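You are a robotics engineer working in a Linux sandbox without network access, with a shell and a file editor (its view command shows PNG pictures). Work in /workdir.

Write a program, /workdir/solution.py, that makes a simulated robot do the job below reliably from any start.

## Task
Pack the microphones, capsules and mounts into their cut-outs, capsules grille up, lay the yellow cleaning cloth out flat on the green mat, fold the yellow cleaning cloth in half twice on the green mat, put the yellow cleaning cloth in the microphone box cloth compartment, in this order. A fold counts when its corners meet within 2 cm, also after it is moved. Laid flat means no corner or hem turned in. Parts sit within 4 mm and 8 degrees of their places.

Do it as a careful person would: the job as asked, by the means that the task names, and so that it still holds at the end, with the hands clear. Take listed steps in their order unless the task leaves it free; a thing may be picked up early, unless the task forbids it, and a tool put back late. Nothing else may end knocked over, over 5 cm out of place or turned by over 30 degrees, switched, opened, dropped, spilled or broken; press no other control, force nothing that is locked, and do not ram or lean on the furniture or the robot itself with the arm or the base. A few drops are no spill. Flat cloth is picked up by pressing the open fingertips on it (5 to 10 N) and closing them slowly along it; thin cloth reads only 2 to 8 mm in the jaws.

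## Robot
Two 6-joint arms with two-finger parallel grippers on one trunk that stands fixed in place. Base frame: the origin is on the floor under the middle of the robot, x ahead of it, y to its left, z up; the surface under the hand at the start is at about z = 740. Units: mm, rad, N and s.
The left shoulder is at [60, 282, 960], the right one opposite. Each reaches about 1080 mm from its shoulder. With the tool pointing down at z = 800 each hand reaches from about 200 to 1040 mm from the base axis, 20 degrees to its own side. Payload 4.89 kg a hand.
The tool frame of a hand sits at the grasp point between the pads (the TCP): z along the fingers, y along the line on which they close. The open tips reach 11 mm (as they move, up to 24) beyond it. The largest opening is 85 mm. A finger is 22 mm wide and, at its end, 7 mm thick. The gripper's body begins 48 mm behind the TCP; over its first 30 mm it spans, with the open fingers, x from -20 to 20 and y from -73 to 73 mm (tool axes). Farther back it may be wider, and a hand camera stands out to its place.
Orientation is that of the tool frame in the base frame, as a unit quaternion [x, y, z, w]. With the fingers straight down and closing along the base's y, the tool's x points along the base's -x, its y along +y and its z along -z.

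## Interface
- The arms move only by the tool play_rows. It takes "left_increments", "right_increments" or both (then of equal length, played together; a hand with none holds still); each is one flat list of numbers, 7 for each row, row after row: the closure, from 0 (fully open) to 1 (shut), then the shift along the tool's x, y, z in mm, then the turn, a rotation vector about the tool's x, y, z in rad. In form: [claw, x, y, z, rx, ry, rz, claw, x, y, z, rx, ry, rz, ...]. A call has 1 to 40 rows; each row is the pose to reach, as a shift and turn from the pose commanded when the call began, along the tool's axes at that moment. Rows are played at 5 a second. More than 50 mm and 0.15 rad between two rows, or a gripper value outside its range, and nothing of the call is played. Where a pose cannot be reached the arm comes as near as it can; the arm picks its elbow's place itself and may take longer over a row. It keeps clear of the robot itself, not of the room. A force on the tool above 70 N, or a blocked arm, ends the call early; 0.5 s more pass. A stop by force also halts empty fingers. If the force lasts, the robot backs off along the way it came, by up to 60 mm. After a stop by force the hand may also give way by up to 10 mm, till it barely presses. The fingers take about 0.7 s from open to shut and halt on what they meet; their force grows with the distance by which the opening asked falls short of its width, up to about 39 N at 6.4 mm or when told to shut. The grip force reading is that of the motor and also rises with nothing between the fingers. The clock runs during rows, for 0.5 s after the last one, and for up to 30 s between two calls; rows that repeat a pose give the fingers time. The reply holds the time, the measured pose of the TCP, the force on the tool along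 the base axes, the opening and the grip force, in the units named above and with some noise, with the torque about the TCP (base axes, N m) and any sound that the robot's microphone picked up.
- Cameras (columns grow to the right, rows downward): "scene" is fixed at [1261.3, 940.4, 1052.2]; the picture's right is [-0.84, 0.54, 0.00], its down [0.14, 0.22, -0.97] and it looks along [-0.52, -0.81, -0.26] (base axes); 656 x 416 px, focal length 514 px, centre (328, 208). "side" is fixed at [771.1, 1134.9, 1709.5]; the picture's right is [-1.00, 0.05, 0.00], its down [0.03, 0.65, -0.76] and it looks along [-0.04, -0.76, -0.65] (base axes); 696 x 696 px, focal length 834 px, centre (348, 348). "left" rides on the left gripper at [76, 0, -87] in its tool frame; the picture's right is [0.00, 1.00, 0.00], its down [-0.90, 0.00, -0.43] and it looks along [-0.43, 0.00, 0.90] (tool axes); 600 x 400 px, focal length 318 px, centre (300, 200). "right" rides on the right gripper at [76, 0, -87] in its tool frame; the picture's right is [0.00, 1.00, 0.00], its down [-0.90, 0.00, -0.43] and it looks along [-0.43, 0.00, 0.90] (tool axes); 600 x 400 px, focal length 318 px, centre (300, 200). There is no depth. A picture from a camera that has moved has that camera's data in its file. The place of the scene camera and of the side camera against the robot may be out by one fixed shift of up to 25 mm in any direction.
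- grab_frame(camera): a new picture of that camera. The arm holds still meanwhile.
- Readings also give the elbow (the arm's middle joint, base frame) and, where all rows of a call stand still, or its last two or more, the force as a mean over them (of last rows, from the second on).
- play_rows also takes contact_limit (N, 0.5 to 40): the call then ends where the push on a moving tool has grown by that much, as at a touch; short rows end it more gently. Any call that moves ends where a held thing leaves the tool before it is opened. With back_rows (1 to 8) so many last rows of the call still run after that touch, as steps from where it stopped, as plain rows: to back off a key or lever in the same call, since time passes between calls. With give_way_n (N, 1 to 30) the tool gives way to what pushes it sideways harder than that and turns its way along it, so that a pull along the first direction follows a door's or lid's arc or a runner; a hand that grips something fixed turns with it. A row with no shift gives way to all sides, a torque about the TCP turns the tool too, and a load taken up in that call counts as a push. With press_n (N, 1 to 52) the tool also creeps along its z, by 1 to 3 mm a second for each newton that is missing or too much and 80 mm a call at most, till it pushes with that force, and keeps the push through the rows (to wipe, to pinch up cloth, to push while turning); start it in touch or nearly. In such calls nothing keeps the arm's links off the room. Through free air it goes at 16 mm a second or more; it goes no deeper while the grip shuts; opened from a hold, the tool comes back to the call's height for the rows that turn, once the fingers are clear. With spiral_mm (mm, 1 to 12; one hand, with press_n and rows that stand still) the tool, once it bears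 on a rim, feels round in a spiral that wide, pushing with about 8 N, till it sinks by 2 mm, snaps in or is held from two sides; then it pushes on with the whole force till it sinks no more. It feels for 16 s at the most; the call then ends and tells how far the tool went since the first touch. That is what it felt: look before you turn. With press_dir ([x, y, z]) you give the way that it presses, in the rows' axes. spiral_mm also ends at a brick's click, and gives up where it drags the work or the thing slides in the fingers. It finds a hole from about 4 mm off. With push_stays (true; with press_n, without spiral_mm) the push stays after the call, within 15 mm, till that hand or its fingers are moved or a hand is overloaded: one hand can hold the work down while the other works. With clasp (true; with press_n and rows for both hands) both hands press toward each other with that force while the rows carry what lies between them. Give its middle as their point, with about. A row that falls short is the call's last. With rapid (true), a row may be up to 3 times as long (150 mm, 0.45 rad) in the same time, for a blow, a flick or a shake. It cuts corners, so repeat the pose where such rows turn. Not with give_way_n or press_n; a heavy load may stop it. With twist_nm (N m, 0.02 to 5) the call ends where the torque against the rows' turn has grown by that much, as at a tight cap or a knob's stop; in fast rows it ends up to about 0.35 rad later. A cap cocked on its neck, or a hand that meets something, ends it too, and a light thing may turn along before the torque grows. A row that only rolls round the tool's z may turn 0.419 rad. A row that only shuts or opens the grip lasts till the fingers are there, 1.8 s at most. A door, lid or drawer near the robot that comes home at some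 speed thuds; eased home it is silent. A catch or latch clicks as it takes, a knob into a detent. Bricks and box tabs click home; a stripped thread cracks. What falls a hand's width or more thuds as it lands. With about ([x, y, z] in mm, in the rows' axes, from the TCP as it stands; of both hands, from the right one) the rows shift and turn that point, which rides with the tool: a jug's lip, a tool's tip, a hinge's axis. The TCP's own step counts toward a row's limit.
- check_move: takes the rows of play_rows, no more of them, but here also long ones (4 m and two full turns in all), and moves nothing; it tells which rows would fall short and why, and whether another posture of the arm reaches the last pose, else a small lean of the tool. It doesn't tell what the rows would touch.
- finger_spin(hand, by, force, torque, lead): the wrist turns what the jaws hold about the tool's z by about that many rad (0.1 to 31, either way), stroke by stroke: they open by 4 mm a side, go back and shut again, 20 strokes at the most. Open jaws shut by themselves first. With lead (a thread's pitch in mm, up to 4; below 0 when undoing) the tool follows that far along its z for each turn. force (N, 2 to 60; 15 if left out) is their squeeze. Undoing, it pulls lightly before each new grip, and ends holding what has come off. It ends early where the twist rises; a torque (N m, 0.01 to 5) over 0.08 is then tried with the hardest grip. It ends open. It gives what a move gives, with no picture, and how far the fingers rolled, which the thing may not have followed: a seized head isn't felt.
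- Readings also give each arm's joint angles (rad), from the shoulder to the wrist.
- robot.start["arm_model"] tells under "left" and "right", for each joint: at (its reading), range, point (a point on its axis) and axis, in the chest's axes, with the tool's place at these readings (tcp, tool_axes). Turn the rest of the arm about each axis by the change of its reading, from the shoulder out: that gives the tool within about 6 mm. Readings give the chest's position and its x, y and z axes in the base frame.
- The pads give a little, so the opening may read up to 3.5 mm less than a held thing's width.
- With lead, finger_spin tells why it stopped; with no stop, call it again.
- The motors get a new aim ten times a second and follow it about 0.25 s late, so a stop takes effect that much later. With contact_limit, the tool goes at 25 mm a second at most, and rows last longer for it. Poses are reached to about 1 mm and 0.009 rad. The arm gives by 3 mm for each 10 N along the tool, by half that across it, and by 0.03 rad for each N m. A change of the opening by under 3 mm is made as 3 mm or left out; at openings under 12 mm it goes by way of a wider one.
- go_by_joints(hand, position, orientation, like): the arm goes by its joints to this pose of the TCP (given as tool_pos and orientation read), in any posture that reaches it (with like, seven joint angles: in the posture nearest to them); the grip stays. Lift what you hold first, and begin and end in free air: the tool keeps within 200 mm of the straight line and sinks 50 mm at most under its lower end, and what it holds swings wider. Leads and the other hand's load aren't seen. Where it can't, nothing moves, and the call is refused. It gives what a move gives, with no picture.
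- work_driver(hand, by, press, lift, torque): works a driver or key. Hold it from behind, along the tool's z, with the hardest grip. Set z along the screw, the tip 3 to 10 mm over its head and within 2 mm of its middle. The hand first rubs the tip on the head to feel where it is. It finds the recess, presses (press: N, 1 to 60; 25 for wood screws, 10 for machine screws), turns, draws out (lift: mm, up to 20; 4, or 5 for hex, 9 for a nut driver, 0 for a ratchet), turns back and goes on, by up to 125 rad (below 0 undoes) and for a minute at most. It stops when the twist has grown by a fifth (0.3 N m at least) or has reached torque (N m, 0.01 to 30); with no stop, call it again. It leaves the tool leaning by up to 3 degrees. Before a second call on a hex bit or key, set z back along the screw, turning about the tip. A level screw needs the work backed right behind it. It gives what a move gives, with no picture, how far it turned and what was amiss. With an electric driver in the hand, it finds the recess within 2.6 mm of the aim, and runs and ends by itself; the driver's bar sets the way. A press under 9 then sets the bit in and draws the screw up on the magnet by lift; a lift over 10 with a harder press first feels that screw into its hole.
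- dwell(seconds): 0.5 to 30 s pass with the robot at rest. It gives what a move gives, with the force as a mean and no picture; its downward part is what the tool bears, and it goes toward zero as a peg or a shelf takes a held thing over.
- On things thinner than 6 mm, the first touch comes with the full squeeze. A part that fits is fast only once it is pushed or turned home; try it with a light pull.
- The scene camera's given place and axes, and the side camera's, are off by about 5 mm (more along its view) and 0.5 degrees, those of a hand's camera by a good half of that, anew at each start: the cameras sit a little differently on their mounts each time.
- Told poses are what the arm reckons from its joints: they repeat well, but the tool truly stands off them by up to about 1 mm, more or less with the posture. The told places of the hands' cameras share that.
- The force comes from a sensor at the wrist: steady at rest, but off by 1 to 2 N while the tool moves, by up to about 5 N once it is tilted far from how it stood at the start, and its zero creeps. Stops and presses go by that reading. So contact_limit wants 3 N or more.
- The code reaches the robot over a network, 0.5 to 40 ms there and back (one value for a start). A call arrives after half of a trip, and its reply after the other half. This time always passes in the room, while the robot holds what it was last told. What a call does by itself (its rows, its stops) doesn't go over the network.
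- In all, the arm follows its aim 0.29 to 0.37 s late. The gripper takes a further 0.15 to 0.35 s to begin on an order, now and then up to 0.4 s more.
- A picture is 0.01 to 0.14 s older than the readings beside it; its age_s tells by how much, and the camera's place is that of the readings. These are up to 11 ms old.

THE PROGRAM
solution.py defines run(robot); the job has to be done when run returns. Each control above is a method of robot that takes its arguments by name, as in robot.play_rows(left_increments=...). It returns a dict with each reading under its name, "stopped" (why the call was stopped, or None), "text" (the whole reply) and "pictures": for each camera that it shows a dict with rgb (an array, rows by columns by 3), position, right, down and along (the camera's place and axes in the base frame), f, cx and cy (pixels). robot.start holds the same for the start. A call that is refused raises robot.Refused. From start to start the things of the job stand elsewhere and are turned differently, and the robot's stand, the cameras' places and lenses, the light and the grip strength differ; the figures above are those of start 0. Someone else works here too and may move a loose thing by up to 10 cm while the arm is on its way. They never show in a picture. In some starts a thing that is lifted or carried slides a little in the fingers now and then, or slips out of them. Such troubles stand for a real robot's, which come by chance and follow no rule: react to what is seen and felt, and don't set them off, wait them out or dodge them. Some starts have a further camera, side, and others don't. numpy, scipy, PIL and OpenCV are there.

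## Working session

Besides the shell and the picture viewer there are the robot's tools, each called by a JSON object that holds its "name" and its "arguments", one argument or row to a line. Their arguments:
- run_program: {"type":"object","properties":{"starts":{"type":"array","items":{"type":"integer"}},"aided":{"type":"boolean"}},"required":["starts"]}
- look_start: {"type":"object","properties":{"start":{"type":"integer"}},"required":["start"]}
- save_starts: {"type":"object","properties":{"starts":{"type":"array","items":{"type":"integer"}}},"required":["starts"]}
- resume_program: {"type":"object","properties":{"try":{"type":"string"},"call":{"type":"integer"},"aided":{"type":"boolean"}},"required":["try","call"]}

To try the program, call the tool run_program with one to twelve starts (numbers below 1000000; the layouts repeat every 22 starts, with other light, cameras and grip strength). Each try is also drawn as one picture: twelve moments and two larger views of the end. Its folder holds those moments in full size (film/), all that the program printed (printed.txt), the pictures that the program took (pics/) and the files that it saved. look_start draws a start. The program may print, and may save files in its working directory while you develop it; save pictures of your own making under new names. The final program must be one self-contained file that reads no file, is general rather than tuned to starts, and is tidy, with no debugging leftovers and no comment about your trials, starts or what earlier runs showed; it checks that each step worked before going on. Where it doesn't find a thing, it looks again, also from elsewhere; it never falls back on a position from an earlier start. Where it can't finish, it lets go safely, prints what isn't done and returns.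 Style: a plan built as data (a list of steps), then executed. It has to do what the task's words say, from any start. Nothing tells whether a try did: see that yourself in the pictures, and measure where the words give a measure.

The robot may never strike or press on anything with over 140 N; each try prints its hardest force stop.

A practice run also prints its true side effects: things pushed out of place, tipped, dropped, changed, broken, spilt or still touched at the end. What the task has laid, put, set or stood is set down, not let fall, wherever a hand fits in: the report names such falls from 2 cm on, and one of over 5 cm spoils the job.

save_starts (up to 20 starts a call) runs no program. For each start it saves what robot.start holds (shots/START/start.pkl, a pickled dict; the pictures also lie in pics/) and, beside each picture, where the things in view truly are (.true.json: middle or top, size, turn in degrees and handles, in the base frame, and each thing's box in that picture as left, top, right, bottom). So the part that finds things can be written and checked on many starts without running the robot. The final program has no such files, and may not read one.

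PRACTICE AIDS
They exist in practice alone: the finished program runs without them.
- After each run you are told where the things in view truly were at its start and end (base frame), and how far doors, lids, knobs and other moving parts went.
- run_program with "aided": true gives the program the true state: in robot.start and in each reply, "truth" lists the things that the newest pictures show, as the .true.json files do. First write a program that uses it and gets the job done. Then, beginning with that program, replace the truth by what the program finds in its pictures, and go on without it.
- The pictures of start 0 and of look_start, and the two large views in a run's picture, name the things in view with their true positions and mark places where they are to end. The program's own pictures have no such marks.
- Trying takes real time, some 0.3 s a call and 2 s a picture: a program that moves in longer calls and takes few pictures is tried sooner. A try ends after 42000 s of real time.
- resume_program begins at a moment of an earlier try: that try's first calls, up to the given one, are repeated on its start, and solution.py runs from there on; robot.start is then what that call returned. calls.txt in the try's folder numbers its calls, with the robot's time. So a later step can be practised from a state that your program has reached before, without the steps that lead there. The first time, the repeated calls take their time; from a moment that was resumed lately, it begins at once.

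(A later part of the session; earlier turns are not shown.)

```bash
cd /workdir; cat fin/c_kit.py
```

```text
# ---------------------------------------------------------------- the box and its parts

FLOOR, FOAM, RIM = 8.0, 18.0, 28.0            # heights over the table
BOX_HALF, INNER_HALF = (125.0, 170.0), (119.0, 164.0)
DIVIDER, COMPARTMENT = -40.5, 63.0            # along the box's y
COMPARTMENT_HALF = (119.0, 101.0)
CUT_OUTS = {                                  # x, y, and the yaw of the part's long side
    "microphone": [(-45.4, -78.5, 0.0), (-45.4, -128.5, 0.0)],
    "capsule": [(45.8, -78.5, 0.0), (45.8, -128.5, 0.0)],
    "mount": [(90.8, -73.5, np.pi / 2), (90.8, -133.5, np.pi / 2)],
}
SIZES = {"microphone": (120.0, 20.0, 20.0), "capsule": (21.0, 21.0, 28.0), "mount": (32.0, 20.0, 33.0)}
GROOVES = (1.0, 4.5, 8.5)                     # from a capsule's middle toward its grille


def compartment_of(box):
    return np.r_[placed(box, [0, COMPARTMENT, 0])[:2], box[2]]


def cut_out(box, kind, index):
    x, y, yaw = CUT_OUTS[kind][index]
    return np.r_[placed(box, [x, y, 0])[:2], box[2] + yaw]


def box_outline(filled):
    """The edges of the box's two halves, and of the cut-outs but for the filled ones."""
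    points = rectangle((0, -103.4), (118.5, 60.1), 18, 12, (RIM, FOAM), "warm")
    points += rectangle((0, 62.8), (118.5, 100.8), 18, 12, (RIM, FLOOR), "warm")
    for kind, index in itertools.product(CUT_OUTS, (0, 1)):
        middle, half = CUT_OUTS[kind][index][:2], {"microphone": (61.0, 11.1), "mount": (10.4, 16.5)}.get(kind)
        if (kind, index) not in filled:
            points += rectangle(middle, half, 3, 8, (FOAM, FOAM), "red") if half else circle(middle, 10.8, (FOAM, FOAM), "red")
    return np.array(points)


def find_box(picture, around, half):
    """Rough pose of the box from the colours of its compartment, foam and divider, or None."""
    def pattern(x, y):
        inner = (abs(x) < INNER_HALF[0]) & (abs(y) < INNER_HALF[1])
        rim = (abs(x) < BOX_HALF[0] + 12) & (abs(y) < BOX_HALF[1] + 12) & ~inner
        return [(inner & (y > DIVIDER)) - 2.0 * rim, (inner & (y < DIVIDER)) - 2.0 * rim, 3.0 * (inner & (abs(y - DIVIDER) < 4))]

    return match(picture, around, half, FOAM, ("blue yellow", "grey", "wood"), pattern, 0.4)


Part = namedtuple("Part", "kind pose level size stands")        # the yaw of one that has fallen points to its top


def top_outline(kind, level):
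    """The edges of a part's top that show on any ground: grille, stud, or the two ends."""
    top = (level + SIZES[kind][2],) * 2
    if kind == "capsule":
        return np.array(circle((0, 0), 8.6, top, "red"))
    if kind == "mount":
        return np.array(circle((0, 0), 4.8, top, "less red"))
    return np.array(side((59.5, -3), (59.5, 3), 6, top, "less red") + side((-59.5, 3), (-59.5, -3), 6, top, "less red"))


def level_at(box, point):
    """Height over the table of what a part stands on at this point."""
    x, y, _ = within(box, point)
    if abs(x) > BOX_HALF[0] or abs(y) > BOX_HALF[1]:
        return 0.0
    sunk = any(np.hypot(x - cut[0], y - cut[1]) < 6 for cuts in CUT_OUTS.values() for cut in cuts)
    return FLOOR if sunk or y > DIVIDER else FOAM


def peaks(score, least, apart):
    rows, columns = np.nonzero((score > least) & (score == ndimage.maximum_filter(score, apart)))
    return sorted(zip(columns, rows), key=lambda cell: -score[cell[::-1]])[:6]


def rings(light):
    """Cells round which the bright ring of a capsule shows."""
    x, y = np.meshgrid(*[np.arange(-14, 15)] * 2)
    radius, sector = np.hypot(x, y), np.floor(np.arctan2(y, x) * 4 / np.pi) % 8
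    steps = []
    for index in range(8):
        bands = [(sector == index) & (abs(radius - middle) < 0.9) for middle in (9.6, 5.5, 13.0)]
        ring, inside, outside = (cv2.filter2D(light, -1, (band / band.sum()).astype(np.float32)) for band in bands)
        steps.append(ring - np.maximum(inside, outside))
    return peaks(np.sort(steps, axis=0)[1:4].mean(0), 0.3, 11)


def bars(metal):
    """Cells and directions at which the metal has the shape of a microphone."""
    grid, yaws, scores = np.dstack(np.meshgrid(*[np.arange(-33, 34) * 2.0] * 2)), np.arange(36) * np.pi / 36, []
    for yaw in yaws:
        x, y = np.moveaxis(abs(grid @ turn(UP * yaw)[:2, :2]), 2, 0)
        body, beside = (x < 60) & (y < 7), (x < 60) & (abs(y - 14) < 2)
        scores.append(cv2.filter2D(np.float32(metal[::2, ::2]), -1, np.float32(body / body.sum() - 0.5 * beside / beside.sum())))
    cells = np.argwhere(metal)[:, ::-1]
    for peak in peaks(np.max(scores, axis=0), 0.6, 9):
        local = (cells - np.multiply(peak, 2)) @ turn(UP * yaws[np.argmax([score[peak[::-1]] for score in scores])])[:2, :2]
        cell, size, degrees = cv2.minAreaRect(np.float32(cells[(abs(local) < (68, 14)).all(1)]))
        yield cell, np.radians(degrees + 90 * (size[1] > size[0]))


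def studs(chart, light, compartment):
    """Cells at which the stud of a mount shows: a bright spot on dark ground that is brass, or gleams in the compartment."""
    brass = ndimage.binary_opening(chart.shows("brass") & (light > 1.2), np.ones((2, 2)))
    gleam = (chart.hue[..., 0] - chart.hue[..., 2] < 0.15) & (light > 1.4) & (compartment | ndimage.binary_dilation(brass, iterations=7))
    glow = ndimage.gaussian_filter(np.minimum(light, 2.2) * (brass | gleam) + 1.5 * brass, 3.0)
    return peaks(glow * (ndimage.uniform_filter(np.float32(chart.seen & (light < 1.25)), 25) > 0.5), 0.8, 21)


def mount_pose(picture, middle, level, on_blue):
    """The pose round this stud at which the base's edges and the bright ends of the cross-bolt show best."""
    base = np.array(rectangle((0, 0), (15.8, 9.8), 2, 3, (level + 0.5, level + 13.5), "cool" if on_blue else "blue"))
    red = cv2.blur(picture["rgb"][..., 0].astype(np.float32), (5, 5))
    poses, edges, bolts = [np.r_[middle[:2], yaw] for yaw in np.arange(24) * np.pi / 24], [], []
    for pose in poses:
        points, pixels, _, _ = find_edges(picture, base, pose, 3)
        edges.append((np.linalg.norm(project(picture, placed(pose, points)) - pixels, axis=1) < 1.5).sum())
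        bolts.append(sample(red, project(picture, placed(pose, [[[0, -8, level + 23], [0, 8, level + 23]]]))).min())
    pose = poses[np.argmax(np.array(edges) + (4.0 if on_blue else 30.0) * np.array(bolts) / max(max(bolts), 1.0))]
    return fit_outline([picture], np.r_[top_outline("mount", level), base], pose, (3, 2))[0] if on_blue else pose


def find_parts(picture, box, packed):
    """The packed parts and those that the picture shows in or beside the box; metal that is nothing else is a fallen capsule."""
    chart = Chart(picture, box, 290.0, FLOOR + 24.0, 1.0)
    local = within(box, chart.points)
    inner = chart.seen & (abs(local[..., :2]) < INNER_HALF).all(2)
    if inner.sum() < 1000:
        return []
    grey, foam = abs(chart.hue[..., 0] - chart.hue[..., 2] - 0.04) < 0.1, inner & (local[..., 1] < DIVIDER)
    light = np.float32(chart.rgb[..., 0] / np.median(chart.rgb[..., :2][inner]) * chart.seen)
    if (foam & grey).any():
        light[foam] /= max(np.median(light[foam & grey]), 1.0)
    metal = ndimage.binary_opening(ndimage.binary_closing(grey & (light > 1.3), np.ones((4, 4))), np.ones((4, 4)))
    metal = np.any([0 * metal] + [blob for blob in blobs(metal, 100) if blob.sum() < 3500 or inner[blob].mean() > 0.5], axis=0)
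    parts = [Part(kind, cut_out(box, kind, index), FLOOR, SIZES[kind], True) for kind, index in packed]

    def guesses():
        yield from (("microphone", cell, box[2] + yaw, True) for cell, yaw in bars(metal))
        yield from (("capsule", cell, 0.0, True) for cell in rings(light))
        rest = np.all([metal, inner] + [gap_to(part, chart.points) > 4 for part in parts], axis=0)
        for blob in blobs(ndimage.binary_opening(rest, np.hypot(*np.mgrid[-6:7, -6:7]) < 6.5), 200):
            yield "capsule", np.argwhere(blob).mean(0)[::-1], 0.0, False
        yield from (("mount", cell, 0.0, True) for cell in studs(chart, light, inner & (local[..., 1] > DIVIDER + 8)))

    for kind, cell, yaw, stands in guesses():
        pixel, height = project(picture, chart.point(cell)), SIZES[kind][2] if stands and kind != "microphone" else 15.0
        level = level_at(box, on_level(picture, pixel, TABLE + FLOOR + height))
        middle = on_level(picture, pixel, TABLE + level + height)
        if any(gap_to(part, middle) < 5 for part in parts):
            continue
        pose, share, _ = fit_outline([picture], top_outline(kind, level), np.r_[middle[:2], yaw], (5, 3, 2))
        if kind == "microphone":
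            pose = np.r_[(middle + (share > 0.45) * heading(yaw) * (heading(yaw) @ at(pose - middle, 0)))[:2], yaw]
        elif kind == "mount":
            pose = mount_pose(picture, pose if share > 0.3 else middle, level, level == FLOOR and within(box, middle)[1] > DIVIDER)
        elif not stands:
            pose = np.r_[middle[:2], yaw]
        least = 0.8 if kind == "capsule" and stands else 0.45 if level == 0.0 else 0.0
        if share >= least:
            parts.append(Part(kind, pose, level, SIZES[kind], stands))
    return parts


def examine_capsule(picture, part):
    """How a fallen capsule lies: its grooves are toward the grille, and without any in sight it stands on its grille."""
    middle, level = part.pose, part.level
    chart = Chart(picture, np.r_[middle[:2], 0.0], 30.0, level + 17.0, 0.5)
    light = chart.rgb[..., 0] / np.percentile(chart.rgb[50:71, 50:71, 0], 60)
    lines, metal = cv2.morphologyEx(light, cv2.MORPH_BLACKHAT, np.ones((7, 7))), np.clip(2 * light - 0.6, 0, 1)
    grid, fits = np.dstack(np.meshgrid(*[np.arange(-40, 41) * chart.scale] * 2)), []
    for yaw in np.radians(np.arange(0, 360, 5)):
        x, y = np.moveaxis(grid @ turn(UP * yaw)[:2, :2], 2, 0)
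        beyond = np.maximum(abs(x) - 14, abs(y) - 10.5)
        grooves = (abs(x[..., None] - GROOVES).min(2) < 0.7) & (abs(y) < 7)
        ruled, shaped = (cv2.matchTemplate(np.float32(image), np.float32(more / more.sum() - less / less.sum()), cv2.TM_CCORR) for image, more, less in (
            (lines, grooves, (beyond < -3) & ~grooves), (metal, beyond < 0, abs(beyond - 2) < 2)))
        _, top, _, cell = cv2.minMaxLoc(2 * ruled + shaped)
        fits.append((top, ruled[cell[::-1]], *chart.point(np.add(cell, 40))[:2], yaw))
    _, ruled, *pose = max(fits)
    log("capsule?", np.round(max(fits)[:2], 2).tolist())
    if ruled > 0.06:
        pose[:2] = on_level(picture, project(picture, at(pose, TABLE + chart.height)), TABLE + level + 14)[:2]
        return Part("capsule", np.array(pose), level, (28.0, 21.0, 21.0), False)
    bottom = np.array(circle((0, 0), 10.2, (level + 28.0,) * 2, "less red"))
    return Part("capsule", fit_outline([picture], bottom, np.r_[middle[:2], 0.0])[0], level, SIZES["capsule"], False)


def examine_mount(picture, part):
    """Whether a mount stands or how it lies, by the attitude about its stud in which its dark base shows best."""
    chart = Chart(picture, part.pose, 18.0, part.level + SIZES["mount"][2], 0.5)
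    brass = blobs(chart.shows("brass") & (chart.rgb[..., 0] > np.percentile(chart.rgb[..., 0], 80)), 50)
    pixel = project(picture, chart.points[brass[0]].mean(0) if brass else chart.points.mean((0, 1)))
    corners, shifts = (np.array(list(itertools.product(*each)), float) for each in (((-16, 16), (-10, 10), (-30.5, -17)), [(-2, 0, 2)] * 2))
    blue, fits = cv2.blur(picture["rgb"][..., 2].astype(np.float32), (2, 2)) + 1, []
    for tilt, roll, yaw in itertools.product((0.0, 0.5, np.pi / 2, 2.05), (0.0, np.pi / 2), np.radians(np.arange(0, 360, 7.5))):
        offsets = corners @ (turn(UP * yaw) @ turn([0, tilt, 0]) @ turn(UP * roll)).T
        stud = on_level(picture, pixel, TABLE + part.level - offsets[:, 2].min())
        hull = cv2.convexHull(np.float32(project(picture, stud + offsets)))[:, 0]
        sides = np.roll(hull, -1, 0) - hull
        lengths, rim = np.linalg.norm(sides, axis=1), hull + np.linspace(0.1, 0.9, 6)[:, None, None] * sides
        inside, outside = (sample(blue, shifts[:, None] + (rim + out * sides[:, ::-1] * [1, -1] / lengths[:, None]).reshape(-1, 2))
                           for out in (-2.5, 2.5))
        darker = np.average(np.clip(1 - inside / outside, -0.1, 0.35), 1, np.tile(lengths, 6)).max()
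        fits.append((darker + 0.03 * (tilt == 0), tilt, roll, yaw, *(stud + offsets.mean(0))[:2], *stud[:2]))
    _, tilt, roll, yaw, *points = max(fits)
    log("mount?", [round(max(f[0] for f in fits if f[1] == t), 2) for t in (0.0, 0.5, np.pi / 2, 2.05)], roll > 0)
    base, stud = np.reshape(points, (2, 2))
    if tilt < 1:
        return part._replace(pose=np.r_[(base + stud) / 2, yaw + roll]) if tilt else part
    return Part("mount", np.r_[base + 9.5 * heading(yaw)[:2], yaw], part.level, (33.0, 32.0, 20.0) if roll else (33.0, 20.0, 32.0), False)


def clearance(points, pose, half):
    """Distance of the points from a rectangle, negative inside."""
    excess = abs(within(pose, points)[..., :2]) - half
    return np.linalg.norm(np.maximum(excess, 0), axis=-1) + np.minimum(excess.max(-1), 0)


def gap_to(part, points):
    return clearance(points, part.pose, np.divide(part.size[:2], 2))


def room_at_box(box, balls):
    """The least gap between these balls (x, y, z, radius) and the box's walls or its packed half."""
    points, foam = balls[:, :3], np.r_[placed(box, [0, -103, 0])[:2], box[2]]
    solids = [(abs(clearance(points, box, np.add(INNER_HALF, 3))) - 3, RIM), (clearance(points, foam, (119, 65)), FLOOR + SIZES["mount"][2])]
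    return min((np.hypot(np.maximum(aside, 0), np.maximum(points[:, 2] - TABLE - top, 0)) - balls[:, 3]).min() for aside, top in solids)
```

```bash
cd /workdir; cat fin/f_pack.py
```

```text
# ---------------------------------------------------------------- packing

GRIP_HEIGHT = {"microphone": 8.0, "capsule": 13.0, "mount": 15.5}     # fingertips over the part's underside
GRIP_WIDTH = {"microphone": 20.0, "capsule": 21.0, "mount": 12.0}
CARRY = 46.0                      # a carried part's underside over the table
LEAST_ROOM = 2.5                  # for the fingers beside a part
PROBES = [(0, 0), (1, 0), (-1, 0), (0, 1), (0, -1), (1, 1), (-1, -1), (1, -1), (-1, 1), (2, 0), (-2, 0), (0, 2), (0, -2)]
UNTIPPED = [(lean, lean) for lean in sorted(np.arange(-0.5, 0.51, 0.05), key=abs)]      # the hand's leans, first and last
TIPPED = {0.0: [(-0.79, 0.52)], np.pi: [(0.52, -0.79)]}                                 # by its yaw against the part's
QUARTERS = [(-55, 15), (55, 15), (55, -95), (-55, -95), (55, 110), (-55, 110)]          # of the box, for closer looks

Grasp = namedtuple("Grasp", "hand yaw last_yaw lean last_lean shift")


def width_of(part):
    return GRIP_WIDTH[part.kind] if part.stands else part.size[1]


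def fingertips(part, grasp):
    """The pose in which the fingertips take the part; one that has fallen, low down and near its foot."""
    x, z = (0.0, GRIP_HEIGHT[part.kind]) if part.stands else (9.5 - part.size[0] / 2, 2.0)
    tip = placed(part.pose, [x, 0, part.level + z + 11 * abs(np.sin(grasp.lean))])
    return tip + grasp.shift * heading(grasp.yaw), tool_down(grasp.yaw, grasp.lean)


class Packer:
    """Moves the parts into their cut-outs, and the box over the table."""

    def __init__(self, scene):
        self.scene, self.rig, self.arms = scene, scene.rig, scene.arms
        self.home = None

    def cut_out(self, kind, index):
        return cut_out(self.scene.box, kind, index)

    def parts_in(self, picture):
        return find_parts(picture, self.scene.box, self.scene.packed)

    def free_spot(self, part, others):
        """The pose on the compartment's floor with the most room round the part; a fallen one points to the nearer arm."""
        box, reach = self.scene.box, max(part.size[0] / 2 - 17, 0)
        spots = placed(box, [[(x + share * reach, y, 0) for share in (0, -1, -0.5, 0.5, 1)]
                             for x in range(-90, 91, 10) for y in range(-10, 141, 10)])
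        rooms = np.min([-clearance(spots, compartment_of(box), COMPARTMENT_HALF)] + [gap_to(other, spots) for other in others], axis=(0, 2))
        arm = self.arms[self.scene.nearer_hand(box)]
        spot = spots[np.argmax(np.minimum(rooms, 55) - 0.05 * np.linalg.norm(spots[:, 0] - arm.base, axis=1)), 0]
        return np.r_[spot[:2], box[2] if part.stands else arm.bearing(spot) + np.pi]

    def room(self, points, others):
        """The least gap between these points and the walls and parts that reach up to them."""
        box = self.scene.box
        x, y, z = within(box, points).T
        solids = [(gap_to(other, points), other.level + other.size[2]) for other in others]
        solids += [(abs(clearance(points, box, np.add(INNER_HALF, 3))) - 3, RIM),
                   (np.where(abs(x) < INNER_HALF[0], abs(y - DIVIDER) - 3, np.inf), RIM)]
        return min(np.min(gaps[z < top + 1], initial=20.0) for gaps, top in solids)

    def finger_room(self, part, grasp, others):
        """The gap that is left beside the fingers when they touch the part."""
        tip, axes = fingertips(part, grasp)
        corners = [(x, side * (width_of(part) / 2 + 9.5 - z / 10), z) for x in (-11, 0, 11) for side in (-1, 1) for z in (0, -12, -24)]
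        return self.room(tip + corners @ axes.T, others)

    def plan_grasp(self, part, goal, others):
        """The best way to take the part to the goal. A microphone keeps the way that its head points; a fallen part is tipped up."""
        circle_of_yaws, sides = np.radians(np.arange(0, 360, 15)), (0.0, np.pi)
        if not part.stands:
            ways = [(part.pose[2] + side, yaw, TIPPED[side], 0.0) for side in sides for yaw in circle_of_yaws]
            ways += [(part.pose[2] + side, goal[2] + side, UNTIPPED, 12.0) for side in sides]
        elif part.kind == "capsule":
            ways = [(yaw, yaw + more, UNTIPPED, 0.0) for yaw in circle_of_yaws for more in (0.0, 0.5, -0.5, 1.0, -1.0)]
        else:
            ways = [(part.pose[2] + first, goal[2] + second, UNTIPPED, 0.0) for first in sides for second in sides]
        tips, choices = (at(part.pose, TABLE + 16), at(goal, TABLE + 16)), []
        for (hand, arm), (*yaws, options, cost) in itertools.product(self.arms.items(), ways):
            leans = next((leans for leans in options if all(arm.reaches(tip + UP * rise, tool_down(yaw, lean), 6.0)
                                                            for tip, yaw, lean in zip(tips, yaws, leans) for rise in (0, 60))), None)
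            if leans is None:
                continue
            rolls = [arm.posture(tip, tool_down(yaw, lean))[1] for tip, yaw, lean in zip(tips, yaws, leans)]
            cost += (6 * abs(leans[0]) + 0.5 * abs(rolls[1] - rolls[0]) + 0.1 * np.abs(rolls).sum() + 0.1 * (hand == "right")
                     + 0.8 * (hand not in self.scene.errors) + 5.0 * (part.kind == "microphone" and np.cos(yaws[1] - yaws[0]) < 0))
            for shift in (0.0, 22.0, -22.0) if part.kind == "microphone" else (0.0,):
                grasp = Grasp(hand, *yaws, *leans, shift)
                room = self.finger_room(part, grasp, others)
                choices.append((cost + 0.1 * abs(shift) + 0.5 * max(0.0, 8.0 - room) + 30 * (room < LEAST_ROOM), grasp))
        if not choices:
            raise Halt(f"the {part.kind} is out of reach")
        return min(choices)[1]

    def seated(self, picture, kind, index):
        """Whether the picture shows the part's top just where it is when the part sits in this cut-out."""
        goal = self.cut_out(kind, index)
        pose, share, _ = fit_outline([picture], top_outline(kind, FLOOR), goal, (4, 3, 2))
        marks = {"microphone": [(x, 0) for x in range(-40, 41, 10)], "mount": [(0, 0), (2, 0), (-2, 0)],
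                 "capsule": [9.6 * heading(angle)[:2] for angle in np.arange(12) * np.pi / 6]}[kind]
        top = project(picture, placed(pose, [[(*mark, FLOOR + SIZES[kind][2]) for mark in marks]]))
        foam = project(picture, placed(self.scene.box, [[(x, -103.5, FOAM) for x in range(-100, 101, 10)]]))
        red = picture["rgb"][..., 0].astype(np.float32)
        glow = np.median(sample(red, top)) / np.median(sample(red, foam)[in_sight(picture, foam)])
        log("seated?", kind, index, (pose - goal)[:2], round(share, 2), round(glow, 2))
        ends_blurred = kind == "microphone" and picture["position"][2] > TABLE + 260
        return np.linalg.norm((pose - goal)[:2]) < 2.5 and (share > (0.55 if kind == "microphone" else 0.6) or ends_blurred) and glow > 1.3

    def search(self, kind, index, attempt):
        """The loose part of this kind that is nearest to its cut-out, or None; the other parts; and whether it was examined."""
        scene, goal = self.scene, self.cut_out(kind, index)
        looks = [partial(scene.inspect, attempt)] + [partial(self.look_closely, placed(scene.box, [*spot, 0]), 260) for spot in QUARTERS]
        for look in looks:
            parts = self.parts_in(look())
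            for part in sorted(parts[len(scene.packed):], key=lambda part: np.linalg.norm((part.pose - goal)[:2])):
                others = [other for other in parts if other is not part]
                if part.kind != kind:
                    continue
                if not attempt and part.stands and clearance(at(part.pose, 0), compartment_of(scene.box), COMPARTMENT_HALF) < 0:
                    return part, others, False
                part, others = self.examine(part, others)
                if part:
                    return part, others, True
        return None, [], False

    def look_closely(self, point, height):
        hand = self.scene.nearer_hand(point)
        self.scene.calibrate(hand)
        return self.scene.look(hand, point, height)

    def examine(self, part, others):
        """The part as a close look from above shows it, standing or fallen, or None; and the other parts."""
        picture = self.look_closely(part.pose, 200)
        seen = self.parts_in(picture)[len(self.scene.packed):]
        found = next((each for each in seen if each.kind == part.kind and np.linalg.norm((each.pose - part.pose)[:2]) < 20), None)
        if found is None:
            return None, others
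        others = [each for each in others + seen if gap_to(found, at(each.pose, 0)) > 4]
        if part.kind == "mount":
            return examine_mount(picture, found), others
        return (found if found.stands else examine_capsule(picture, found)), others

    def pack(self, kind, index):
        """Brings a part into this cut-out. After a failed try it looks closer; what has fallen is stood up, what is hemmed in is nudged."""
        tried = []
        while (kind, index) not in self.scene.packed:
            part, others, examined = self.search(kind, index, len(tried))
            if part is None or len(tried) == 14:
                raise Halt(f"no {kind} goes into this cut-out" if part else f"no loose {kind} is to be seen")
            tried.append(part.pose)
            goal = self.cut_out(kind, index) if part.stands else self.free_spot(part, others)
            grasp = self.plan_grasp(part, goal, others)
            stuck = sum(np.linalg.norm((pose - part.pose)[:2]) < 3 for pose in tried) % 3 == 0
            log("PART", kind, within(self.scene.box, at(part.pose, 0))[:2], round(np.degrees(wrap(part.pose[2] - self.scene.box[2]))), part.level, part.size, part.stands, np.round([*grasp[1:], self.finger_room(part, grasp, others)], 2).tolist())
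            if stuck or self.finger_room(part, grasp, others) < LEAST_ROOM:
                self.nudge(part, others)
            elif part.stands:
                self.transfer(part, index, others, examined)
            elif self.take(part, grasp, others):
                self.set_down(grasp, goal)

    def check(self):
        """Looks whether all parts still sit in their cut-outs; those that don't count as unpacked again."""
        doubtful = set(self.scene.packed)
        for attempt in range(4):
            picture = self.scene.inspect(attempt)
            doubtful = {place for place in doubtful if not self.seated(picture, *place)}
            if not doubtful:
                return
        self.scene.packed -= doubtful
        raise Halt("a part has left its cut-out")

    def transfer(self, part, index, others, examined):
        """One try at bringing the part into its cut-out. If it doesn't go in, it is set down where there is room."""
        kind, scene = part.kind, self.scene
        places = [(kind, each) for each in (0, 1) if np.linalg.norm((part.pose - self.cut_out(kind, each))[:2]) < 3.5]
        for _ in range(3):
            grasp = self.plan_grasp(part, self.cut_out(kind, index), others)
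            scene.calibrate(grasp.hand)
            scene.go(grasp.hand, at(part.pose, TABLE + HOVER + part.level - FLOOR), tool_down(grasp.yaw, grasp.lean))
            picture = scene.picture(grasp.hand)
            if not scene.track_box(picture):
                return
            if places and self.seated(picture, *places[0]):
                return scene.packed.update(places)
            near = [seen.pose for seen in self.parts_in(picture) if seen.kind == kind and seen.stands
                    and np.linalg.norm((seen.pose - part.pose)[:2]) < (3 if examined else 15)] + [part.pose] * examined
            if not near:
                return
            twist = 0.0 if kind == "capsule" else wrap(near[0][2] - part.pose[2], np.pi)
            part, grasp = part._replace(pose=np.r_[near[0][:2], part.pose[2] + twist]), grasp._replace(yaw=grasp.yaw + twist)
            if abs(twist) < 0.15:
                break
        hand, arm, last_yaw = grasp.hand, self.arms[grasp.hand], grasp.last_yaw - scene.box[2]
        if not self.take(part, grasp, others):
            return
        ahead, grip = heading(grasp.yaw) @ (arm.tip - at(part.pose, 0)), arm.tip[2] - TABLE - part.level

        def seat(height):
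            yaw = last_yaw + scene.box[2]
            return at(self.cut_out(kind, index), TABLE + height + grip) + ahead * heading(yaw), tool_down(yaw, grasp.lean)

        stopped = self.rig.move(step=22, hold=2, **{hand: [(at(arm.tip, TABLE + CARRY + grip),), seat(CARRY)]})
        if self.rig.read(hand, "opening") < GRIP_WIDTH[kind] - 5:
            log("lost it")
            return self.let_go(hand, 30.0)
        if stopped or not (scene.track_box(scene.picture(hand))
                           and self.insert(hand, *seat(FLOOR), max(0.0, FOAM - FLOOR + 0.5 - GRIP_HEIGHT[kind]))):
            log("put back")
            return self.set_down(grasp, self.free_spot(part, others))
        self.let_go(hand, GRIP_WIDTH[kind] + 9)
        scene.go(hand, at(self.cut_out(kind, index), TABLE + HOVER), arm.axes)
        picture = scene.picture(hand)
        if scene.track_box(picture) and self.seated(picture, kind, index):
            scene.packed.add((kind, index))

    def take(self, part, grasp, others):
        (tip, axes), room = fingertips(part, grasp), self.finger_room(part, grasp, others)
        if not part.stands:
            self.scene.go(grasp.hand, at(tip, TABLE + HOVER), axes)
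        log("grasp", part.kind, grasp.hand, np.degrees([grasp.yaw, grasp.lean]), round(room, 1), within(self.scene.box, tip))
        return self.grasp(grasp.hand, tip, axes, width_of(part) + np.clip(1.2 * room, 3.5, 16), width_of(part))

    def grasp(self, hand, tip, axes, opening, width):
        """Comes down from above, at most to the first touch, and shuts the fingers; True if they then hold a thing of this width."""
        rig, arm = self.rig, self.arms[hand]
        must(rig.move(step=8, hold=1, **{hand: [(at(tip, max(tip[2] + 29, TABLE + 52)), axes, opening)]}))
        arm.sync(rig.reply)
        rig.move(hold=1, options={"contact_limit": 5}, **{hand: [(tip, axes)]})
        if arm.tip[2] < tip[2] + 11:
            rig.move(**{hand: [(None, None, 0.0)]})
            arm.sync(rig.reply)
            if abs(rig.read(hand, "opening") - width) < 2.5:
                return True
        self.let_go(hand, opening)
        return False

    def set_down(self, grasp, spot):
        """Sets the held part down on this spot of the compartment's floor, by touch."""
        hand, axes = grasp.hand, tool_down(grasp.last_yaw, grasp.last_lean)
        arm, opening = self.arms[hand], self.rig.read(hand, "opening")
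        spot = at(spot, TABLE + FLOOR) + grasp.shift * heading(grasp.last_yaw)
        self.rig.move(step=22, **{hand: [(at(arm.tip, TABLE + 70),), (at(spot, TABLE + 70), axes), (spot + UP * 36,)]})
        self.rig.move(step=2, options={"contact_limit": 4}, **{hand: [(spot + UP * (1 + 11 * abs(np.sin(grasp.last_lean))),)]})
        self.let_go(hand, opening + 12)

    def nudge(self, part, others):
        """Strokes the part's top with the shut fingertips, so that it rolls or slides away from what is nearest to it."""
        half = np.divide(part.size[:2], 2)
        outline = placed(part.pose, [(x, y, part.level + 5) for x in np.linspace(-half[0], half[0], 9) for y in (-half[1], half[1])])
        ways = [heading(part.pose[2] + angle) for angle in np.radians([90, -90, 60, -60, 120, -120, 30, -30, 150, -150, 0, 180])]
        way = max(ways, key=lambda way: sum(self.room(outline + step * way, others) for step in (3, 8)))
        hand, top = self.scene.nearer_hand(part.pose), at(part.pose, TABLE + 62) + 2 * way
        arm = self.arms[hand]
        log("NUDGE", within(self.scene.box, top), round(np.degrees(wrap(angle_of(way) - self.scene.box[2]))))
        self.scene.go(hand, top, tool_down(arm.bearing(top) + wrap(angle_of(way) - arm.bearing(top), np.pi)), 0.0)
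        if self.rig.move(step=2, options={"contact_limit": 3}, **{hand: [(at(top, TABLE + part.level + 12),)]}):
            self.rig.move(step=3, **{hand: [(arm.tip + 16 * way - 1.5 * UP,), (arm.tip + 28 * way + UP,)]})
        self.let_go(hand, 0.0)

    def insert(self, hand, tip, axes, shy):
        """Lowers the held part into its cut-out, feeling round for it; tells whether it went in."""
        arm, depth = self.arms[hand], FOAM - FLOOR
        self.rig.move(step=10, hold=2, options={"contact_limit": 5}, **{hand: [(tip + UP * (depth + 4), axes)]})
        arm.sync(self.rig.reply)
        for x, y in PROBES:
            goal = tip + 0.9 * (x * unit(at(axes[:, 0], 0)) + y * axes[:, 1])
            if x or y:
                self.rig.move(hold=1, **{hand: [(arm.tip + UP * 2.5,), (at(goal, arm.tip[2] + 2.5), axes)]})
            self.rig.move(step=1.2, options={"contact_limit": 3.5}, **{hand: [(at(goal, arm.tip[2] - 0.5), axes), (goal + UP * shy,)]})
            log("probe", x, y, np.array(self.rig.read(hand, "tool_pos")) + TIP * axes[:, 2] - tip, self.rig.read(hand, "ft_torque"))
            if arm.tip[2] - tip[2] < depth - 3.5:
                return True
        return False

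    def let_go(self, hand, opening):
        arm = self.arms[hand]
        self.rig.move(**{hand: [(None, None, opening)]})
        self.rig.move(step=15, **{hand: [(at(arm.tip, max(arm.tip[2], TABLE + 55)),)]})

    # ------------------------------------------------------------ moving the box

    def parking(self):
        """The nearest pose for the box, over bare table, that leaves the mat free and the compartment within reach."""
        scene, bare = self.scene, False
        for y in (-500, -230):
            chart, seen = bare_table(scene.look("right", scene.on_mat(100, y), 520, scene.mat[2] + np.pi / 2), scene.mat, scene.box)
            bare = bare | seen
        solid = ndimage.binary_opening(~bare, np.ones((2, 1))) | ndimage.binary_opening(~bare, np.ones((1, 2)))
        room = np.float32(chart.scale * ndimage.distance_transform_edt(~ndimage.binary_propagation(solid, mask=~bare)))
        rim = np.array(rectangle((0, 0), BOX_HALF, 0, 25, (0, 0), "red"))[:, :3] * [1, 1, 0]
        shifts = np.array([scene.on_mat(x, y) - scene.on_mat(0, 0) for x in range(-300, 451, 15) for y in range(-330, 100, 8)])

        def swept(points, twist, share=1.0):
            return placed(scene.box + [0, 0, twist], points) + share * shifts[:, None]

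        def crowding(rims, margin):
            return 20 * np.maximum(margin - sample(room, chart.cell(rims)), 0).sum(1)

        choices = []
        for twist in np.radians(np.arange(-90, 91, 5)):
            turning = [placed(scene.box + [0, 0, share * twist], rim) for share in (0.25, 0.5, 0.75, 1.0)]
            cost = (np.linalg.norm(shifts, axis=1) + 200 * abs(twist) + crowding(turning, 7).sum()
                    + sum(crowding(swept(rim, twist, share), margin) for share, margin in ((0.33, 9), (0.67, 14), (1.0, 14))))
            x, y, _ = np.moveaxis(within(scene.mat, swept(rim, twist)), 2, 0)
            cost += 10 * np.maximum(np.minimum(y + 238, 250 - x), 0).max(1)
            middle = swept([[0, COMPARTMENT, 0]], twist)[:, 0, :2]
            cost += 3 * sum(np.maximum(np.linalg.norm(middle - self.arms[hand].base[:2], axis=1) - reach, 0)
                            for hand, reach in zip(HANDS, (740, 820)))
            choices.append((cost.min(), *shifts[cost.argmin(), :2], twist))
        log("parking", within(scene.mat, at(scene.box + min(choices)[1:], 0))[:2], np.array(min(choices)) * [1, 1, 1, 57.3])
        return scene.box + min(choices)[1:]

    def slide_box(self, goal, tolerance, turn_first):
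        """Slides the box by its divider to this pose; it is turned on the spot, before or after that."""
        scene = self.scene

        def pose(box):
            return placed(box, [0, DIVIDER, FOAM + 2.5 + 11 * abs(np.sin(lean))]), tool_down(box[2] + side, lean)

        for attempt in range(6):
            scene.inspect(attempt)
            goal = np.r_[goal[:2], scene.box[2] + wrap(goal[2] - scene.box[2])]
            log("box miss", np.linalg.norm((goal - scene.box)[:2]), np.degrees(goal[2] - scene.box[2]))
            if np.linalg.norm((goal - scene.box)[:2]) + 150 * abs(goal[2] - scene.box[2]) < tolerance:
                return
            between = np.r_[scene.box[:2], goal[2]] if turn_first else np.r_[goal[:2], scene.box[2]]
            path, choices = np.r_[np.linspace(scene.box, between, 4), np.linspace(between, goal, 4)[1:]], []
            for (hand, arm), side, lean in itertools.product(self.arms.items(), (0, np.pi), np.arange(-0.5, 0.51, 0.05)):
                poses = [pose(box) for box in path]
                rolls = np.array([arm.posture(*each)[1] for each in poses])
                if np.ptp(rolls) < 2.5 and all(arm.reaches(tip + UP * rise, axes, 6) for tip, axes in poses for rise in (0, 55)):
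                    choices.append((6 * abs(lean) + 0.1 * abs(rolls).max() + 0.8 * (hand not in scene.errors), hand, side, lean))
            if not choices:
                break
            _, hand, side, lean = min(choices)
            tip, axes = pose(scene.box)
            scene.go(hand, at(tip, TABLE + HOVER), axes)
            if hand in scene.errors and not scene.track_box(scene.picture(hand)):
                continue
            if self.grasp(hand, *pose(scene.box), 24.0, 4.5):
                self.rig.move(step=12, hold=1, **{hand: [pose(box) for box in path[1:]]})
                scene.box = goal
                self.let_go(hand, 24.0)
        raise Halt("the box does not come to its place")

    def park_box(self):
        self.scene.inspect()
        if self.home is None:
            self.home = self.scene.box
        self.slide_box(self.parking(), 15.0, True)

    def return_box(self):
        if self.home is not None:
            self.slide_box(self.home, 8.0, False)
```

```bash
cd /workdir; cat fin/a_motion.py fin/b_vision.py
```

```text
"""Packs a microphone kit, then lays out, folds and stows its cleaning cloth, guided by the hands' cameras."""
import itertools
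from collections import namedtuple
from functools import partial

import cv2
import numpy as np
from scipy import ndimage, optimize
from scipy.spatial.transform import Rotation

HANDS = ("left", "right")
UP = np.array([0.0, 0.0, 1.0])
TIP = 24.0            # the shut fingertips end this far beyond the TCP
FULL_OPEN = 85.0
TABLE = 740.0
CAMERA = np.array([76.0, 0.0, -87.0 - TIP])       # from the fingertips, in the tool's axes


class Halt(Exception):
    """A step cannot go on."""


# ---------------------------------------------------------------- geometry and motion

def other_than(hand):
    return HANDS[hand == HANDS[0]]


def unit(v):
    return np.asarray(v, float) / max(np.linalg.norm(v), 1e-9)


def heading(angle):
    return np.array([np.cos(angle), np.sin(angle), 0.0])


def angle_of(v):
    return float(np.arctan2(v[1], v[0]))


def wrap(angle, period=2 * np.pi):
    return (angle + period / 2) % period - period / 2


def at(point, z):
    return np.array([point[0], point[1], z], float)


def turn(vector):
    return Rotation.from_rotvec(vector).as_matrix()


def tool_down(yaw, lean=0.0):
    """Tool axes with the camera looking toward `yaw`, the fingers leaning that way by `lean`."""
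    return turn(UP * yaw) @ turn([0.0, -lean, 0.0]) @ np.diag([-1.0, 1.0, -1.0])


class Arm:
    """Geometry of one arm and the pose and opening that it was last told."""
    UPPER_ARM, FOREARM = 425.0, 392.0
    LONGEST, SHORTEST, ROLL = 806.0, 170.0, 2.9

    def __init__(self, name, start):
        self.name = name
        points = np.array(start["arm_model"][name]["point"], float)
        self.base = points[0] + np.array(start["chest position"], float)
        self.offset = 135.0 * np.sign(points[0][1])
        self.opening = min(start[name + "_opening"], FULL_OPEN)
        self.sync(start)

    def sync(self, reply):
        self.axes = Rotation.from_quat(reply[self.name + "_orientation"]).as_matrix()
        self.tip = np.array(reply[self.name + "_tool_pos"], float) + TIP * self.axes[:, 2]

    def bearing(self, point):
        return angle_of(point - self.base)

    def wrist(self, tip, axes):
        """The way that the arm points, the way of the wrist's link, and the wrist's place from the shoulder."""
        last = tip - (242.0 + TIP) * axes[:, 2] - self.base
        radius = max(np.hypot(last[0], last[1]), abs(self.offset))
        ahead = heading(angle_of(last) + np.arcsin(self.offset / radius))
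        link = unit(np.cross(axes[:, 2], np.cross(UP, ahead)))
        return ahead, link, last - 100.0 * link

    def posture(self, tip, axes):
        """Distance from the shoulder to the wrist, and the roll of the last joint."""
        ahead, link, wrist = self.wrist(tip, axes)
        span = np.hypot(wrist @ ahead, wrist[2])
        return (span if wrist @ ahead > 0 else 0.0), np.arctan2(-link @ axes[:, 1], -link @ axes[:, 0])

    def reaches(self, tip, axes, margin=0.0):
        span, roll = self.posture(tip, axes)
        return self.SHORTEST + margin <= span <= self.LONGEST - margin and abs(roll) <= self.ROLL

    def stretched(self, tip, axes):
        """The axes, leaned along the arm by as little as brings the tip within reach."""
        span = self.posture(tip, axes)[0]
        if self.SHORTEST <= span <= self.LONGEST:
            return axes
        hinge = np.cross(heading(self.bearing(tip)), UP) * (1.0 if span > self.LONGEST else -1.0)
        best, least = axes, np.inf
        for lean in np.arange(0.01, 1.0, 0.01):
            leaned = turn(hinge * lean) @ axes
            if leaned[2, 2] > -0.55:
                break
            span = self.posture(tip, leaned)[0]
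            miss = max(span - self.LONGEST, self.SHORTEST - span)
            if miss < least:
                best, least = leaned, miss
            if miss <= 0:
                break
        return best

    def upright(self, point, yaw, wish=0.0, most=0.5):
        """The lean about the closing line, as near to the wish as may be, that reaches down to this point; or None."""
        for lean in sorted(np.arange(-most, most + 0.01, 0.02), key=lambda lean: abs(lean - wish)):
            if all(self.reaches(point + UP * rise, tool_down(yaw, lean), 3.0) for rise in (0, 30)):
                return lean
        return None

    def body(self, tip, axes, opening):
        """Balls (x, y, z, radius) that stand for the hand with its camera and the arm, with the room that the robot keeps round it."""
        half = opening / 2
        fingers = [(half + 4, -12, 13), (half + 10, -40, 16), (18 + 0.9 * half, -55, 20), (45 + 0.24 * half, -88, 22)]
        hand = np.array([(0, sign * y, z, radius) for y, z, radius in fingers for sign in (-1, 1)] + [
            (0, 0, -95, 32), (0, 0, -135, 42), (-45, 0, -110, 22), (*CAMERA, 24), (0, 0, -180, 45), (0, 0, -266, 55)], float)
        hand[:, :3] = tip + hand[:, :3] @ axes.T
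        ahead, _, wrist = self.wrist(tip, axes)
        end = ahead * (wrist @ ahead) + UP * wrist[2]
        span = np.clip(np.linalg.norm(end), self.SHORTEST, self.LONGEST)
        rise = np.arctan2(end[2], end @ ahead) + np.arccos(
            (self.UPPER_ARM ** 2 + span ** 2 - self.FOREARM ** 2) / (2 * self.UPPER_ARM * span))
        elbow = self.UPPER_ARM * (np.cos(rise) * ahead + np.sin(rise) * UP)
        inward = np.cross(ahead, UP) * self.offset
        links = [(np.r_[[wrist, (wrist + end) / 2], np.linspace(end, elbow, 7)], 52.0),
                 (np.r_[[elbow + inward / 2], inward + np.linspace(elbow, 0 * elbow, 7)], 90.0)]
        return np.concatenate([hand] + [np.c_[self.base + points, np.full(len(points), radius)] for points, radius in links])

    def spelled(self, tip, axes):
        """A pose as tip, lean and yaw; between two of them the roll goes the way round that the last joint allows."""
        lean = unit(np.cross(-UP, axes[:, 2])) * np.arccos(np.clip(-axes[2, 2], -1.0, 1.0))
        free = self.bearing(tip) + wrap(self.posture(tip, axes)[1])
        return np.r_[tip, lean, free + wrap(angle_of(-(turn(-lean) @ axes)[:, 0]) - free)]


class Rig:
    """Moves the fingertips of one or both hands through waypoints in the base frame."""

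    def __init__(self, robot):
        self.robot = robot
        self.reply = robot.start
        self.arms = {name: Arm(name, robot.start) for name in HANDS}

    def read(self, hand, what):
        return self.reply[f"{hand}_{what}"]

    def gap(self, rows):
        """The least distance between the arms in these rows; a hand without rows stands still."""
        one, other = (np.array([arm.body(*pose) for pose in rows.get(hand, [(arm.tip, arm.axes, arm.opening)])])
                      for hand, arm in self.arms.items())
        one, other = one[:, :, None], other[:, None]
        return (np.linalg.norm(one[..., :3] - other[..., :3], axis=-1) - one[..., 3] - other[..., 3]).min()

    def rows(self, ways, step):
        """Rows (tip, axes, opening) for each hand; the hands pass their waypoints together."""
        last = {hand: (self.arms[hand].tip, self.arms[hand].axes, self.arms[hand].opening) for hand in ways}
        rows = {hand: [last[hand]] for hand in ways}
        for index in range(max(map(len, ways.values()))):
            ends = {}
            for hand, way in ways.items():
                given = tuple(way[min(index, len(way) - 1)]) + (None, None)
                goal = tuple(old if new is None else new for old, new in zip(last[hand], given))
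                ends[hand] = [np.r_[self.arms[hand].spelled(*pose[:2]), pose[2]] for pose in (last[hand], goal)]
                last[hand] = goal
            count = max(max(np.linalg.norm((end - start)[:3]) / step, np.linalg.norm((end - start)[3:7]) / 0.14, 1.0)
                        for start, end in ends.values())
            for share in np.linspace(0.0, 1.0, int(np.ceil(count - 1e-6)) + 1)[1:]:
                goals = {}
                for hand, (start, end) in ends.items():
                    mix = start + share * (end - start)
                    goals[hand] = mix[:3], self.arms[hand].stretched(mix[:3], turn(mix[3:6]) @ tool_down(mix[6])), mix[7]
                self.extend(rows, goals)
        return {hand: own[1:] for hand, own in rows.items()}

    @staticmethod
    def extend(rows, goals):
        """Adds each hand's goal to its rows, in as many steps as the robot needs."""
        starts = {hand: rows[hand][-1] for hand in goals}
        spins = {hand: Rotation.from_matrix(goals[hand][1] @ starts[hand][1].T).as_rotvec() for hand in goals}
        count = int(max(max((np.linalg.norm(goals[hand][0] - starts[hand][0]) + TIP * np.linalg.norm(spin)) / 49.5,
                            np.linalg.norm(spin) / 0.148) for hand, spin in spins.items())) + 1
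        for share in np.arange(1, count + 1) / count:
            for hand, (tip, axes, opening) in starts.items():
                rows[hand].append((tip + share * (goals[hand][0] - tip), turn(share * spins[hand]) @ axes,
                                   opening + share * (goals[hand][2] - opening)))

    def play(self, rows, **options):
        """Plays the rows and returns why they were stopped, or None."""
        for first in range(0, max(map(len, rows.values())), 40):
            increments = {}
            for hand, own in rows.items():
                arm, flat = self.arms[hand], []
                for tip, axes, opening in own[first:first + 40]:
                    flat.append(np.clip(1.0 - opening / FULL_OPEN, 0.0, 1.0))
                    flat.extend(arm.axes.T @ (tip - arm.tip - TIP * (axes[:, 2] - arm.axes[:, 2])))
                    flat.extend(Rotation.from_matrix(arm.axes.T @ axes).as_rotvec())
                increments[hand + "_increments"] = [float(value) for value in flat]
            self.reply = self.robot.play_rows(**increments, **options)
            stopped = self.reply["stopped"]
            for hand, own in rows.items():
                arm = self.arms[hand]
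                arm.tip, arm.axes, arm.opening = own[first:first + 40][-1]
                miss = np.linalg.norm(arm.tip - TIP * arm.axes[:, 2] - self.read(hand, "tool_pos"))
                if miss > 15.0 and not stopped:
                    stopped = f"the {hand} hand fell short"
            if stopped or "press_n" in options:
                for hand in rows:
                    self.arms[hand].sync(self.reply)
            if stopped:
                return stopped
        return None

    def move(self, step=45.0, hold=0, options=None, **ways):
        """ways: for each hand a list of (tip, axes, opening); None keeps what was before."""
        rows = self.rows(ways, step)
        if self.gap(rows) < min(-6.0, self.gap({}) - 3.0):
            log("MEET", round(self.gap(rows)), round(self.gap({})))
            return "the arms would meet"
        return self.play({hand: own + own[-1:] * hold for hand, own in rows.items()}, **(options or {}))

    def picture(self, camera):
        return self.robot.grab_frame(camera=camera)["pictures"][camera]


# ---------------------------------------------------------------- pictures

def project(picture, points):
    """Pixels at which the picture shows these points."""
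    rel = np.asarray(points, float) - picture["position"]
    depth = np.maximum(rel @ picture["along"], 1e-3)
    return np.stack([picture["cx"] + picture["f"] * (rel @ picture["right"]) / depth,
                     picture["cy"] + picture["f"] * (rel @ picture["down"]) / depth], -1) - 0.5


def rays(picture, pixels):
    pixels = np.asarray(pixels, float) + 0.5
    return (picture["along"] + (pixels[..., :1] - picture["cx"]) / picture["f"] * picture["right"]
            + (pixels[..., 1:] - picture["cy"]) / picture["f"] * picture["down"])


def on_level(picture, pixels, z):
    """Where the rays through these pixels meet the level z."""
    ray = rays(picture, pixels)
    return picture["position"] + ray * ((z - picture["position"][2]) / np.minimum(ray[..., 2:], -1e-3))


def remounted(picture, error):
    """The picture with its camera shifted and turned by this error of its mount."""
    axes = np.c_[picture["right"], picture["down"], picture["along"]]
    right, down, along = (axes @ turn(error[3:])).T
    return dict(picture, position=picture["position"] + axes @ error[:3], right=right, down=down, along=along)


def sample(image, pixels):
    pixels = np.asarray(pixels, np.float32)
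    return cv2.remap(image, pixels[..., 0], pixels[..., 1], cv2.INTER_LINEAR, borderMode=cv2.BORDER_REPLICATE)


def in_sight(picture, pixels, border=2.0):
    """Which of these pixels lie in the picture and are not hidden by the fingers."""
    height, width = picture["rgb"].shape[:2]
    column, row = pixels[..., 0], pixels[..., 1]
    inside = (column > border) & (column < width - 1 - border) & (row > border) & (row < height - 1 - border)
    side, down = (column - picture["cx"]) / picture["f"], (row - picture["cy"]) / picture["f"]
    if picture.get("opening", FULL_OPEN) < FULL_OPEN - 1:
        return inside & (down < 0.04)
    return inside & ((down < 0.125) | (abs(side) < 0.31))


def placed(pose, points):
    """Base-frame points from points given in the frame of a pose (x, y, yaw) on the table."""
    return np.asarray(points, float) @ turn(UP * pose[2]).T + at(pose, TABLE)


def within(pose, points):
    return (np.asarray(points, float) - at(pose, TABLE)) @ turn(UP * pose[2])


class Chart:
    """A picture redrawn as seen from straight above, true to scale at one height over the table."""

    def __init__(self, picture, pose, half, height=0.0, scale=2.0):
        self.pose, self.half, self.height, self.scale = pose, half, height, scale
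        count = int(round(2 * half / scale)) + 1
        self.points = self.point(np.dstack(np.meshgrid(np.arange(count), np.arange(count))))
        pixels = project(picture, self.points)
        self.seen = in_sight(picture, pixels)
        self.rgb = sample(picture["rgb"].astype(np.float32), pixels)
        self.hue = self.rgb / (self.rgb.sum(2, keepdims=True) + 10.0)

    def point(self, cells):
        flat = np.asarray(cells, float) * self.scale - self.half
        return placed(self.pose, np.concatenate([flat, np.full_like(flat[..., :1], self.height)], -1))

    def cell(self, points):
        return (within(self.pose, points)[..., :2] + self.half) / self.scale

    def shows(self, *colours):
        red, green, blue = np.moveaxis(self.hue, 2, 0)
        masks = {
            "blue": (blue - red > 0.09) & (blue - green > 0.03),
            "green": (green - red > 0.05) & (green - blue > 0.04),
            "yellow": (green - blue > 0.19) & (red > green),
            "brass": (green - blue > np.maximum(0.13, 0.07 + 0.8 * (red - green))) & (red > green),
            "wood": (red - blue > 0.09) & (green - blue > 0.025) & (green - blue < 0.17) & (red - green < 0.17),
            "grey": (abs(red - blue) < 0.08) & (abs(green - (red + blue) / 2) < 0.03),
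        }
        return self.seen & np.any([masks[colour] for colour in colours], axis=0)


def match(picture, around, half, height, colours, pattern, least):
    """The pose round this point at which the pattern's weights, one layer for each colour, suit the picture best."""
    scale, reach = 5.0, 56
    chart = Chart(picture, np.r_[around[:2], 0.0], half + scale * reach, height, scale)
    layers = [chart.shows(*colour.split()).astype(np.float32) for colour in colours]
    grid = np.dstack(np.meshgrid(*[np.arange(-reach, reach + 1) * scale] * 2))
    best, pose = least, None
    for yaw in np.radians(np.arange(0, 360, 4)):
        weights = np.float32(pattern(*np.moveaxis(grid @ turn(UP * yaw)[:2, :2], 2, 0)))
        score = sum(cv2.matchTemplate(layer, weight, cv2.TM_CCORR) for layer, weight in zip(layers, weights))
        _, top, _, cell = cv2.minMaxLoc(score / np.maximum(weights, 0).sum())
        if top > best:
            best, pose = top, np.r_[chart.point(np.add(cell, reach))[:2], yaw]
    return pose


def blobs(mask, least):
    """The connected parts of the mask with at least so many cells, largest first."""
    labels, _ = ndimage.label(mask)
    sizes = np.bincount(labels.ravel())[1:]
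    return [labels == index + 1 for index in np.argsort(-sizes) if sizes[index] >= least]


# ---------------------------------------------------------------- outlines

SHADES = {"red": (1, 0, 0), "less red": (-1, 0, 0), "blue": (0, 0, 1), "warm": (0.5, 0, -0.5), "cool": (-0.7, 0, 0.7)}


def side(start, end, count, heights, shade):
    """Points of a straight edge with the outside to its right.

    Each is (x, y, normal x, normal y, height seen from outside, height seen from inside, shade),
    where the shade is the mix of colours that is stronger on the outside.
    """
    normal = np.cross(unit(at(np.subtract(end, start), 0)), UP)[:2]
    return [(*point, *normal, *heights, *SHADES[shade]) for point in np.linspace(start, end, count)]


def rectangle(middle, half, inset, spacing, heights, shade):
    points = []
    for quarter in range(4):
        out, along = heading(quarter * np.pi / 2)[:2], heading((quarter + 1) * np.pi / 2)[:2]
        reach = abs(along) @ half - inset
        centre = np.add(middle, out * (abs(out) @ half))
        count = int(np.clip(2 * reach / spacing, 5, 12))
        points += side(centre - along * reach, centre + along * reach, count, heights, shade)
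    return points


def circle(middle, radius, heights, shade, sense=1.0):
    normals = [heading(angle)[:2] for angle in np.arange(16) * np.pi / 8]
    return [(*(middle + radius * n), *(sense * n), *heights, *SHADES[shade]) for n in normals]


def find_edges(picture, outline, pose, reach):
    """For each point of the outline, the strongest fitting edge within `reach` pixels."""
    normals = np.c_[outline[:, 2:4], np.zeros(len(outline))]
    outside = ((within(pose, picture["position"])[:2] - outline[:, :2]) * outline[:, 2:4]).sum(1) > 0
    points = np.c_[outline[:, :2], np.where(outside, outline[:, 4], outline[:, 5])]
    pixels = project(picture, placed(pose, points))
    along = project(picture, placed(pose, points + np.cross(UP, normals))) - pixels
    along /= np.linalg.norm(along, axis=1, keepdims=True)
    across = along[:, ::-1] * [-1, 1]
    across *= np.sign(((project(picture, placed(pose, points + normals)) - pixels) * across).sum(1))[:, None]
    offsets = np.arange(-reach - 1, reach + 1.01, 0.5)
    line = pixels[:, None] + offsets[:, None] * across[:, None]
    rgb = picture["rgb"].astype(np.float32)
    colours = sum(sample(rgb, line + shift * along[:, None]) for shift in (-1.5, 0, 1.5)) / 3
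    profile = (colours * outline[:, None, 6:]).sum(2)
    rise = profile[:, 2:] - profile[:, :-2]
    peak = np.clip(rise.argmax(1), 1, rise.shape[1] - 2)
    before, top, after = (rise[np.arange(len(peak)), peak + shift] for shift in (-1, 0, 1))
    offset = offsets[peak + 1] + 0.25 * (before - after) / np.minimum(before - 2 * top + after, -1e-6)
    visible = in_sight(picture, pixels, reach + 3)
    found = visible & (top >= np.maximum(np.maximum(before, after), 0.045 * colours.mean((1, 2)) + 0.5))
    return points[found], (pixels + offset[:, None] * across)[found], across[found], visible.sum()


def tamed(misses):
    """Residuals in which the outliers count for little."""
    return np.sign(misses) * np.sqrt(np.log1p(misses ** 2))


def fit_outline(pictures, outline, pose, reaches=(6, 3, 2), calibrate=False):
    """Pose of an outline that suits the pictures, the share of it confirmed, and the camera's error."""
    spread = np.array([20, 20, 0.3] + [2.0, 2.0, 4.0, 0.003, 0.003, 0.003] * calibrate)
    guess = np.r_[pose[:3], np.zeros(6 * calibrate)]
    value = guess

    def views(value):
        return [remounted(picture, value[3:]) for picture in pictures] if calibrate else pictures

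    def misses(value, edges):
        return np.concatenate([((project(view, placed(value, points)) - pixels) * across).sum(1)
                               for view, (points, pixels, across, _) in zip(views(value), edges)])

    for reach in reaches:
        edges = [find_edges(view, outline, value, reach) for view in views(value)]
        value = optimize.least_squares(lambda v: np.r_[tamed(misses(v, edges) / (0.2 * reach)), (v - guess) / spread],
                                       value, x_scale=spread).x
    share = (abs(misses(value, edges)) < 1.0).sum() / max(sum(edge[3] for edge in edges), 12)
    return value[:3], share, value[3:]
```

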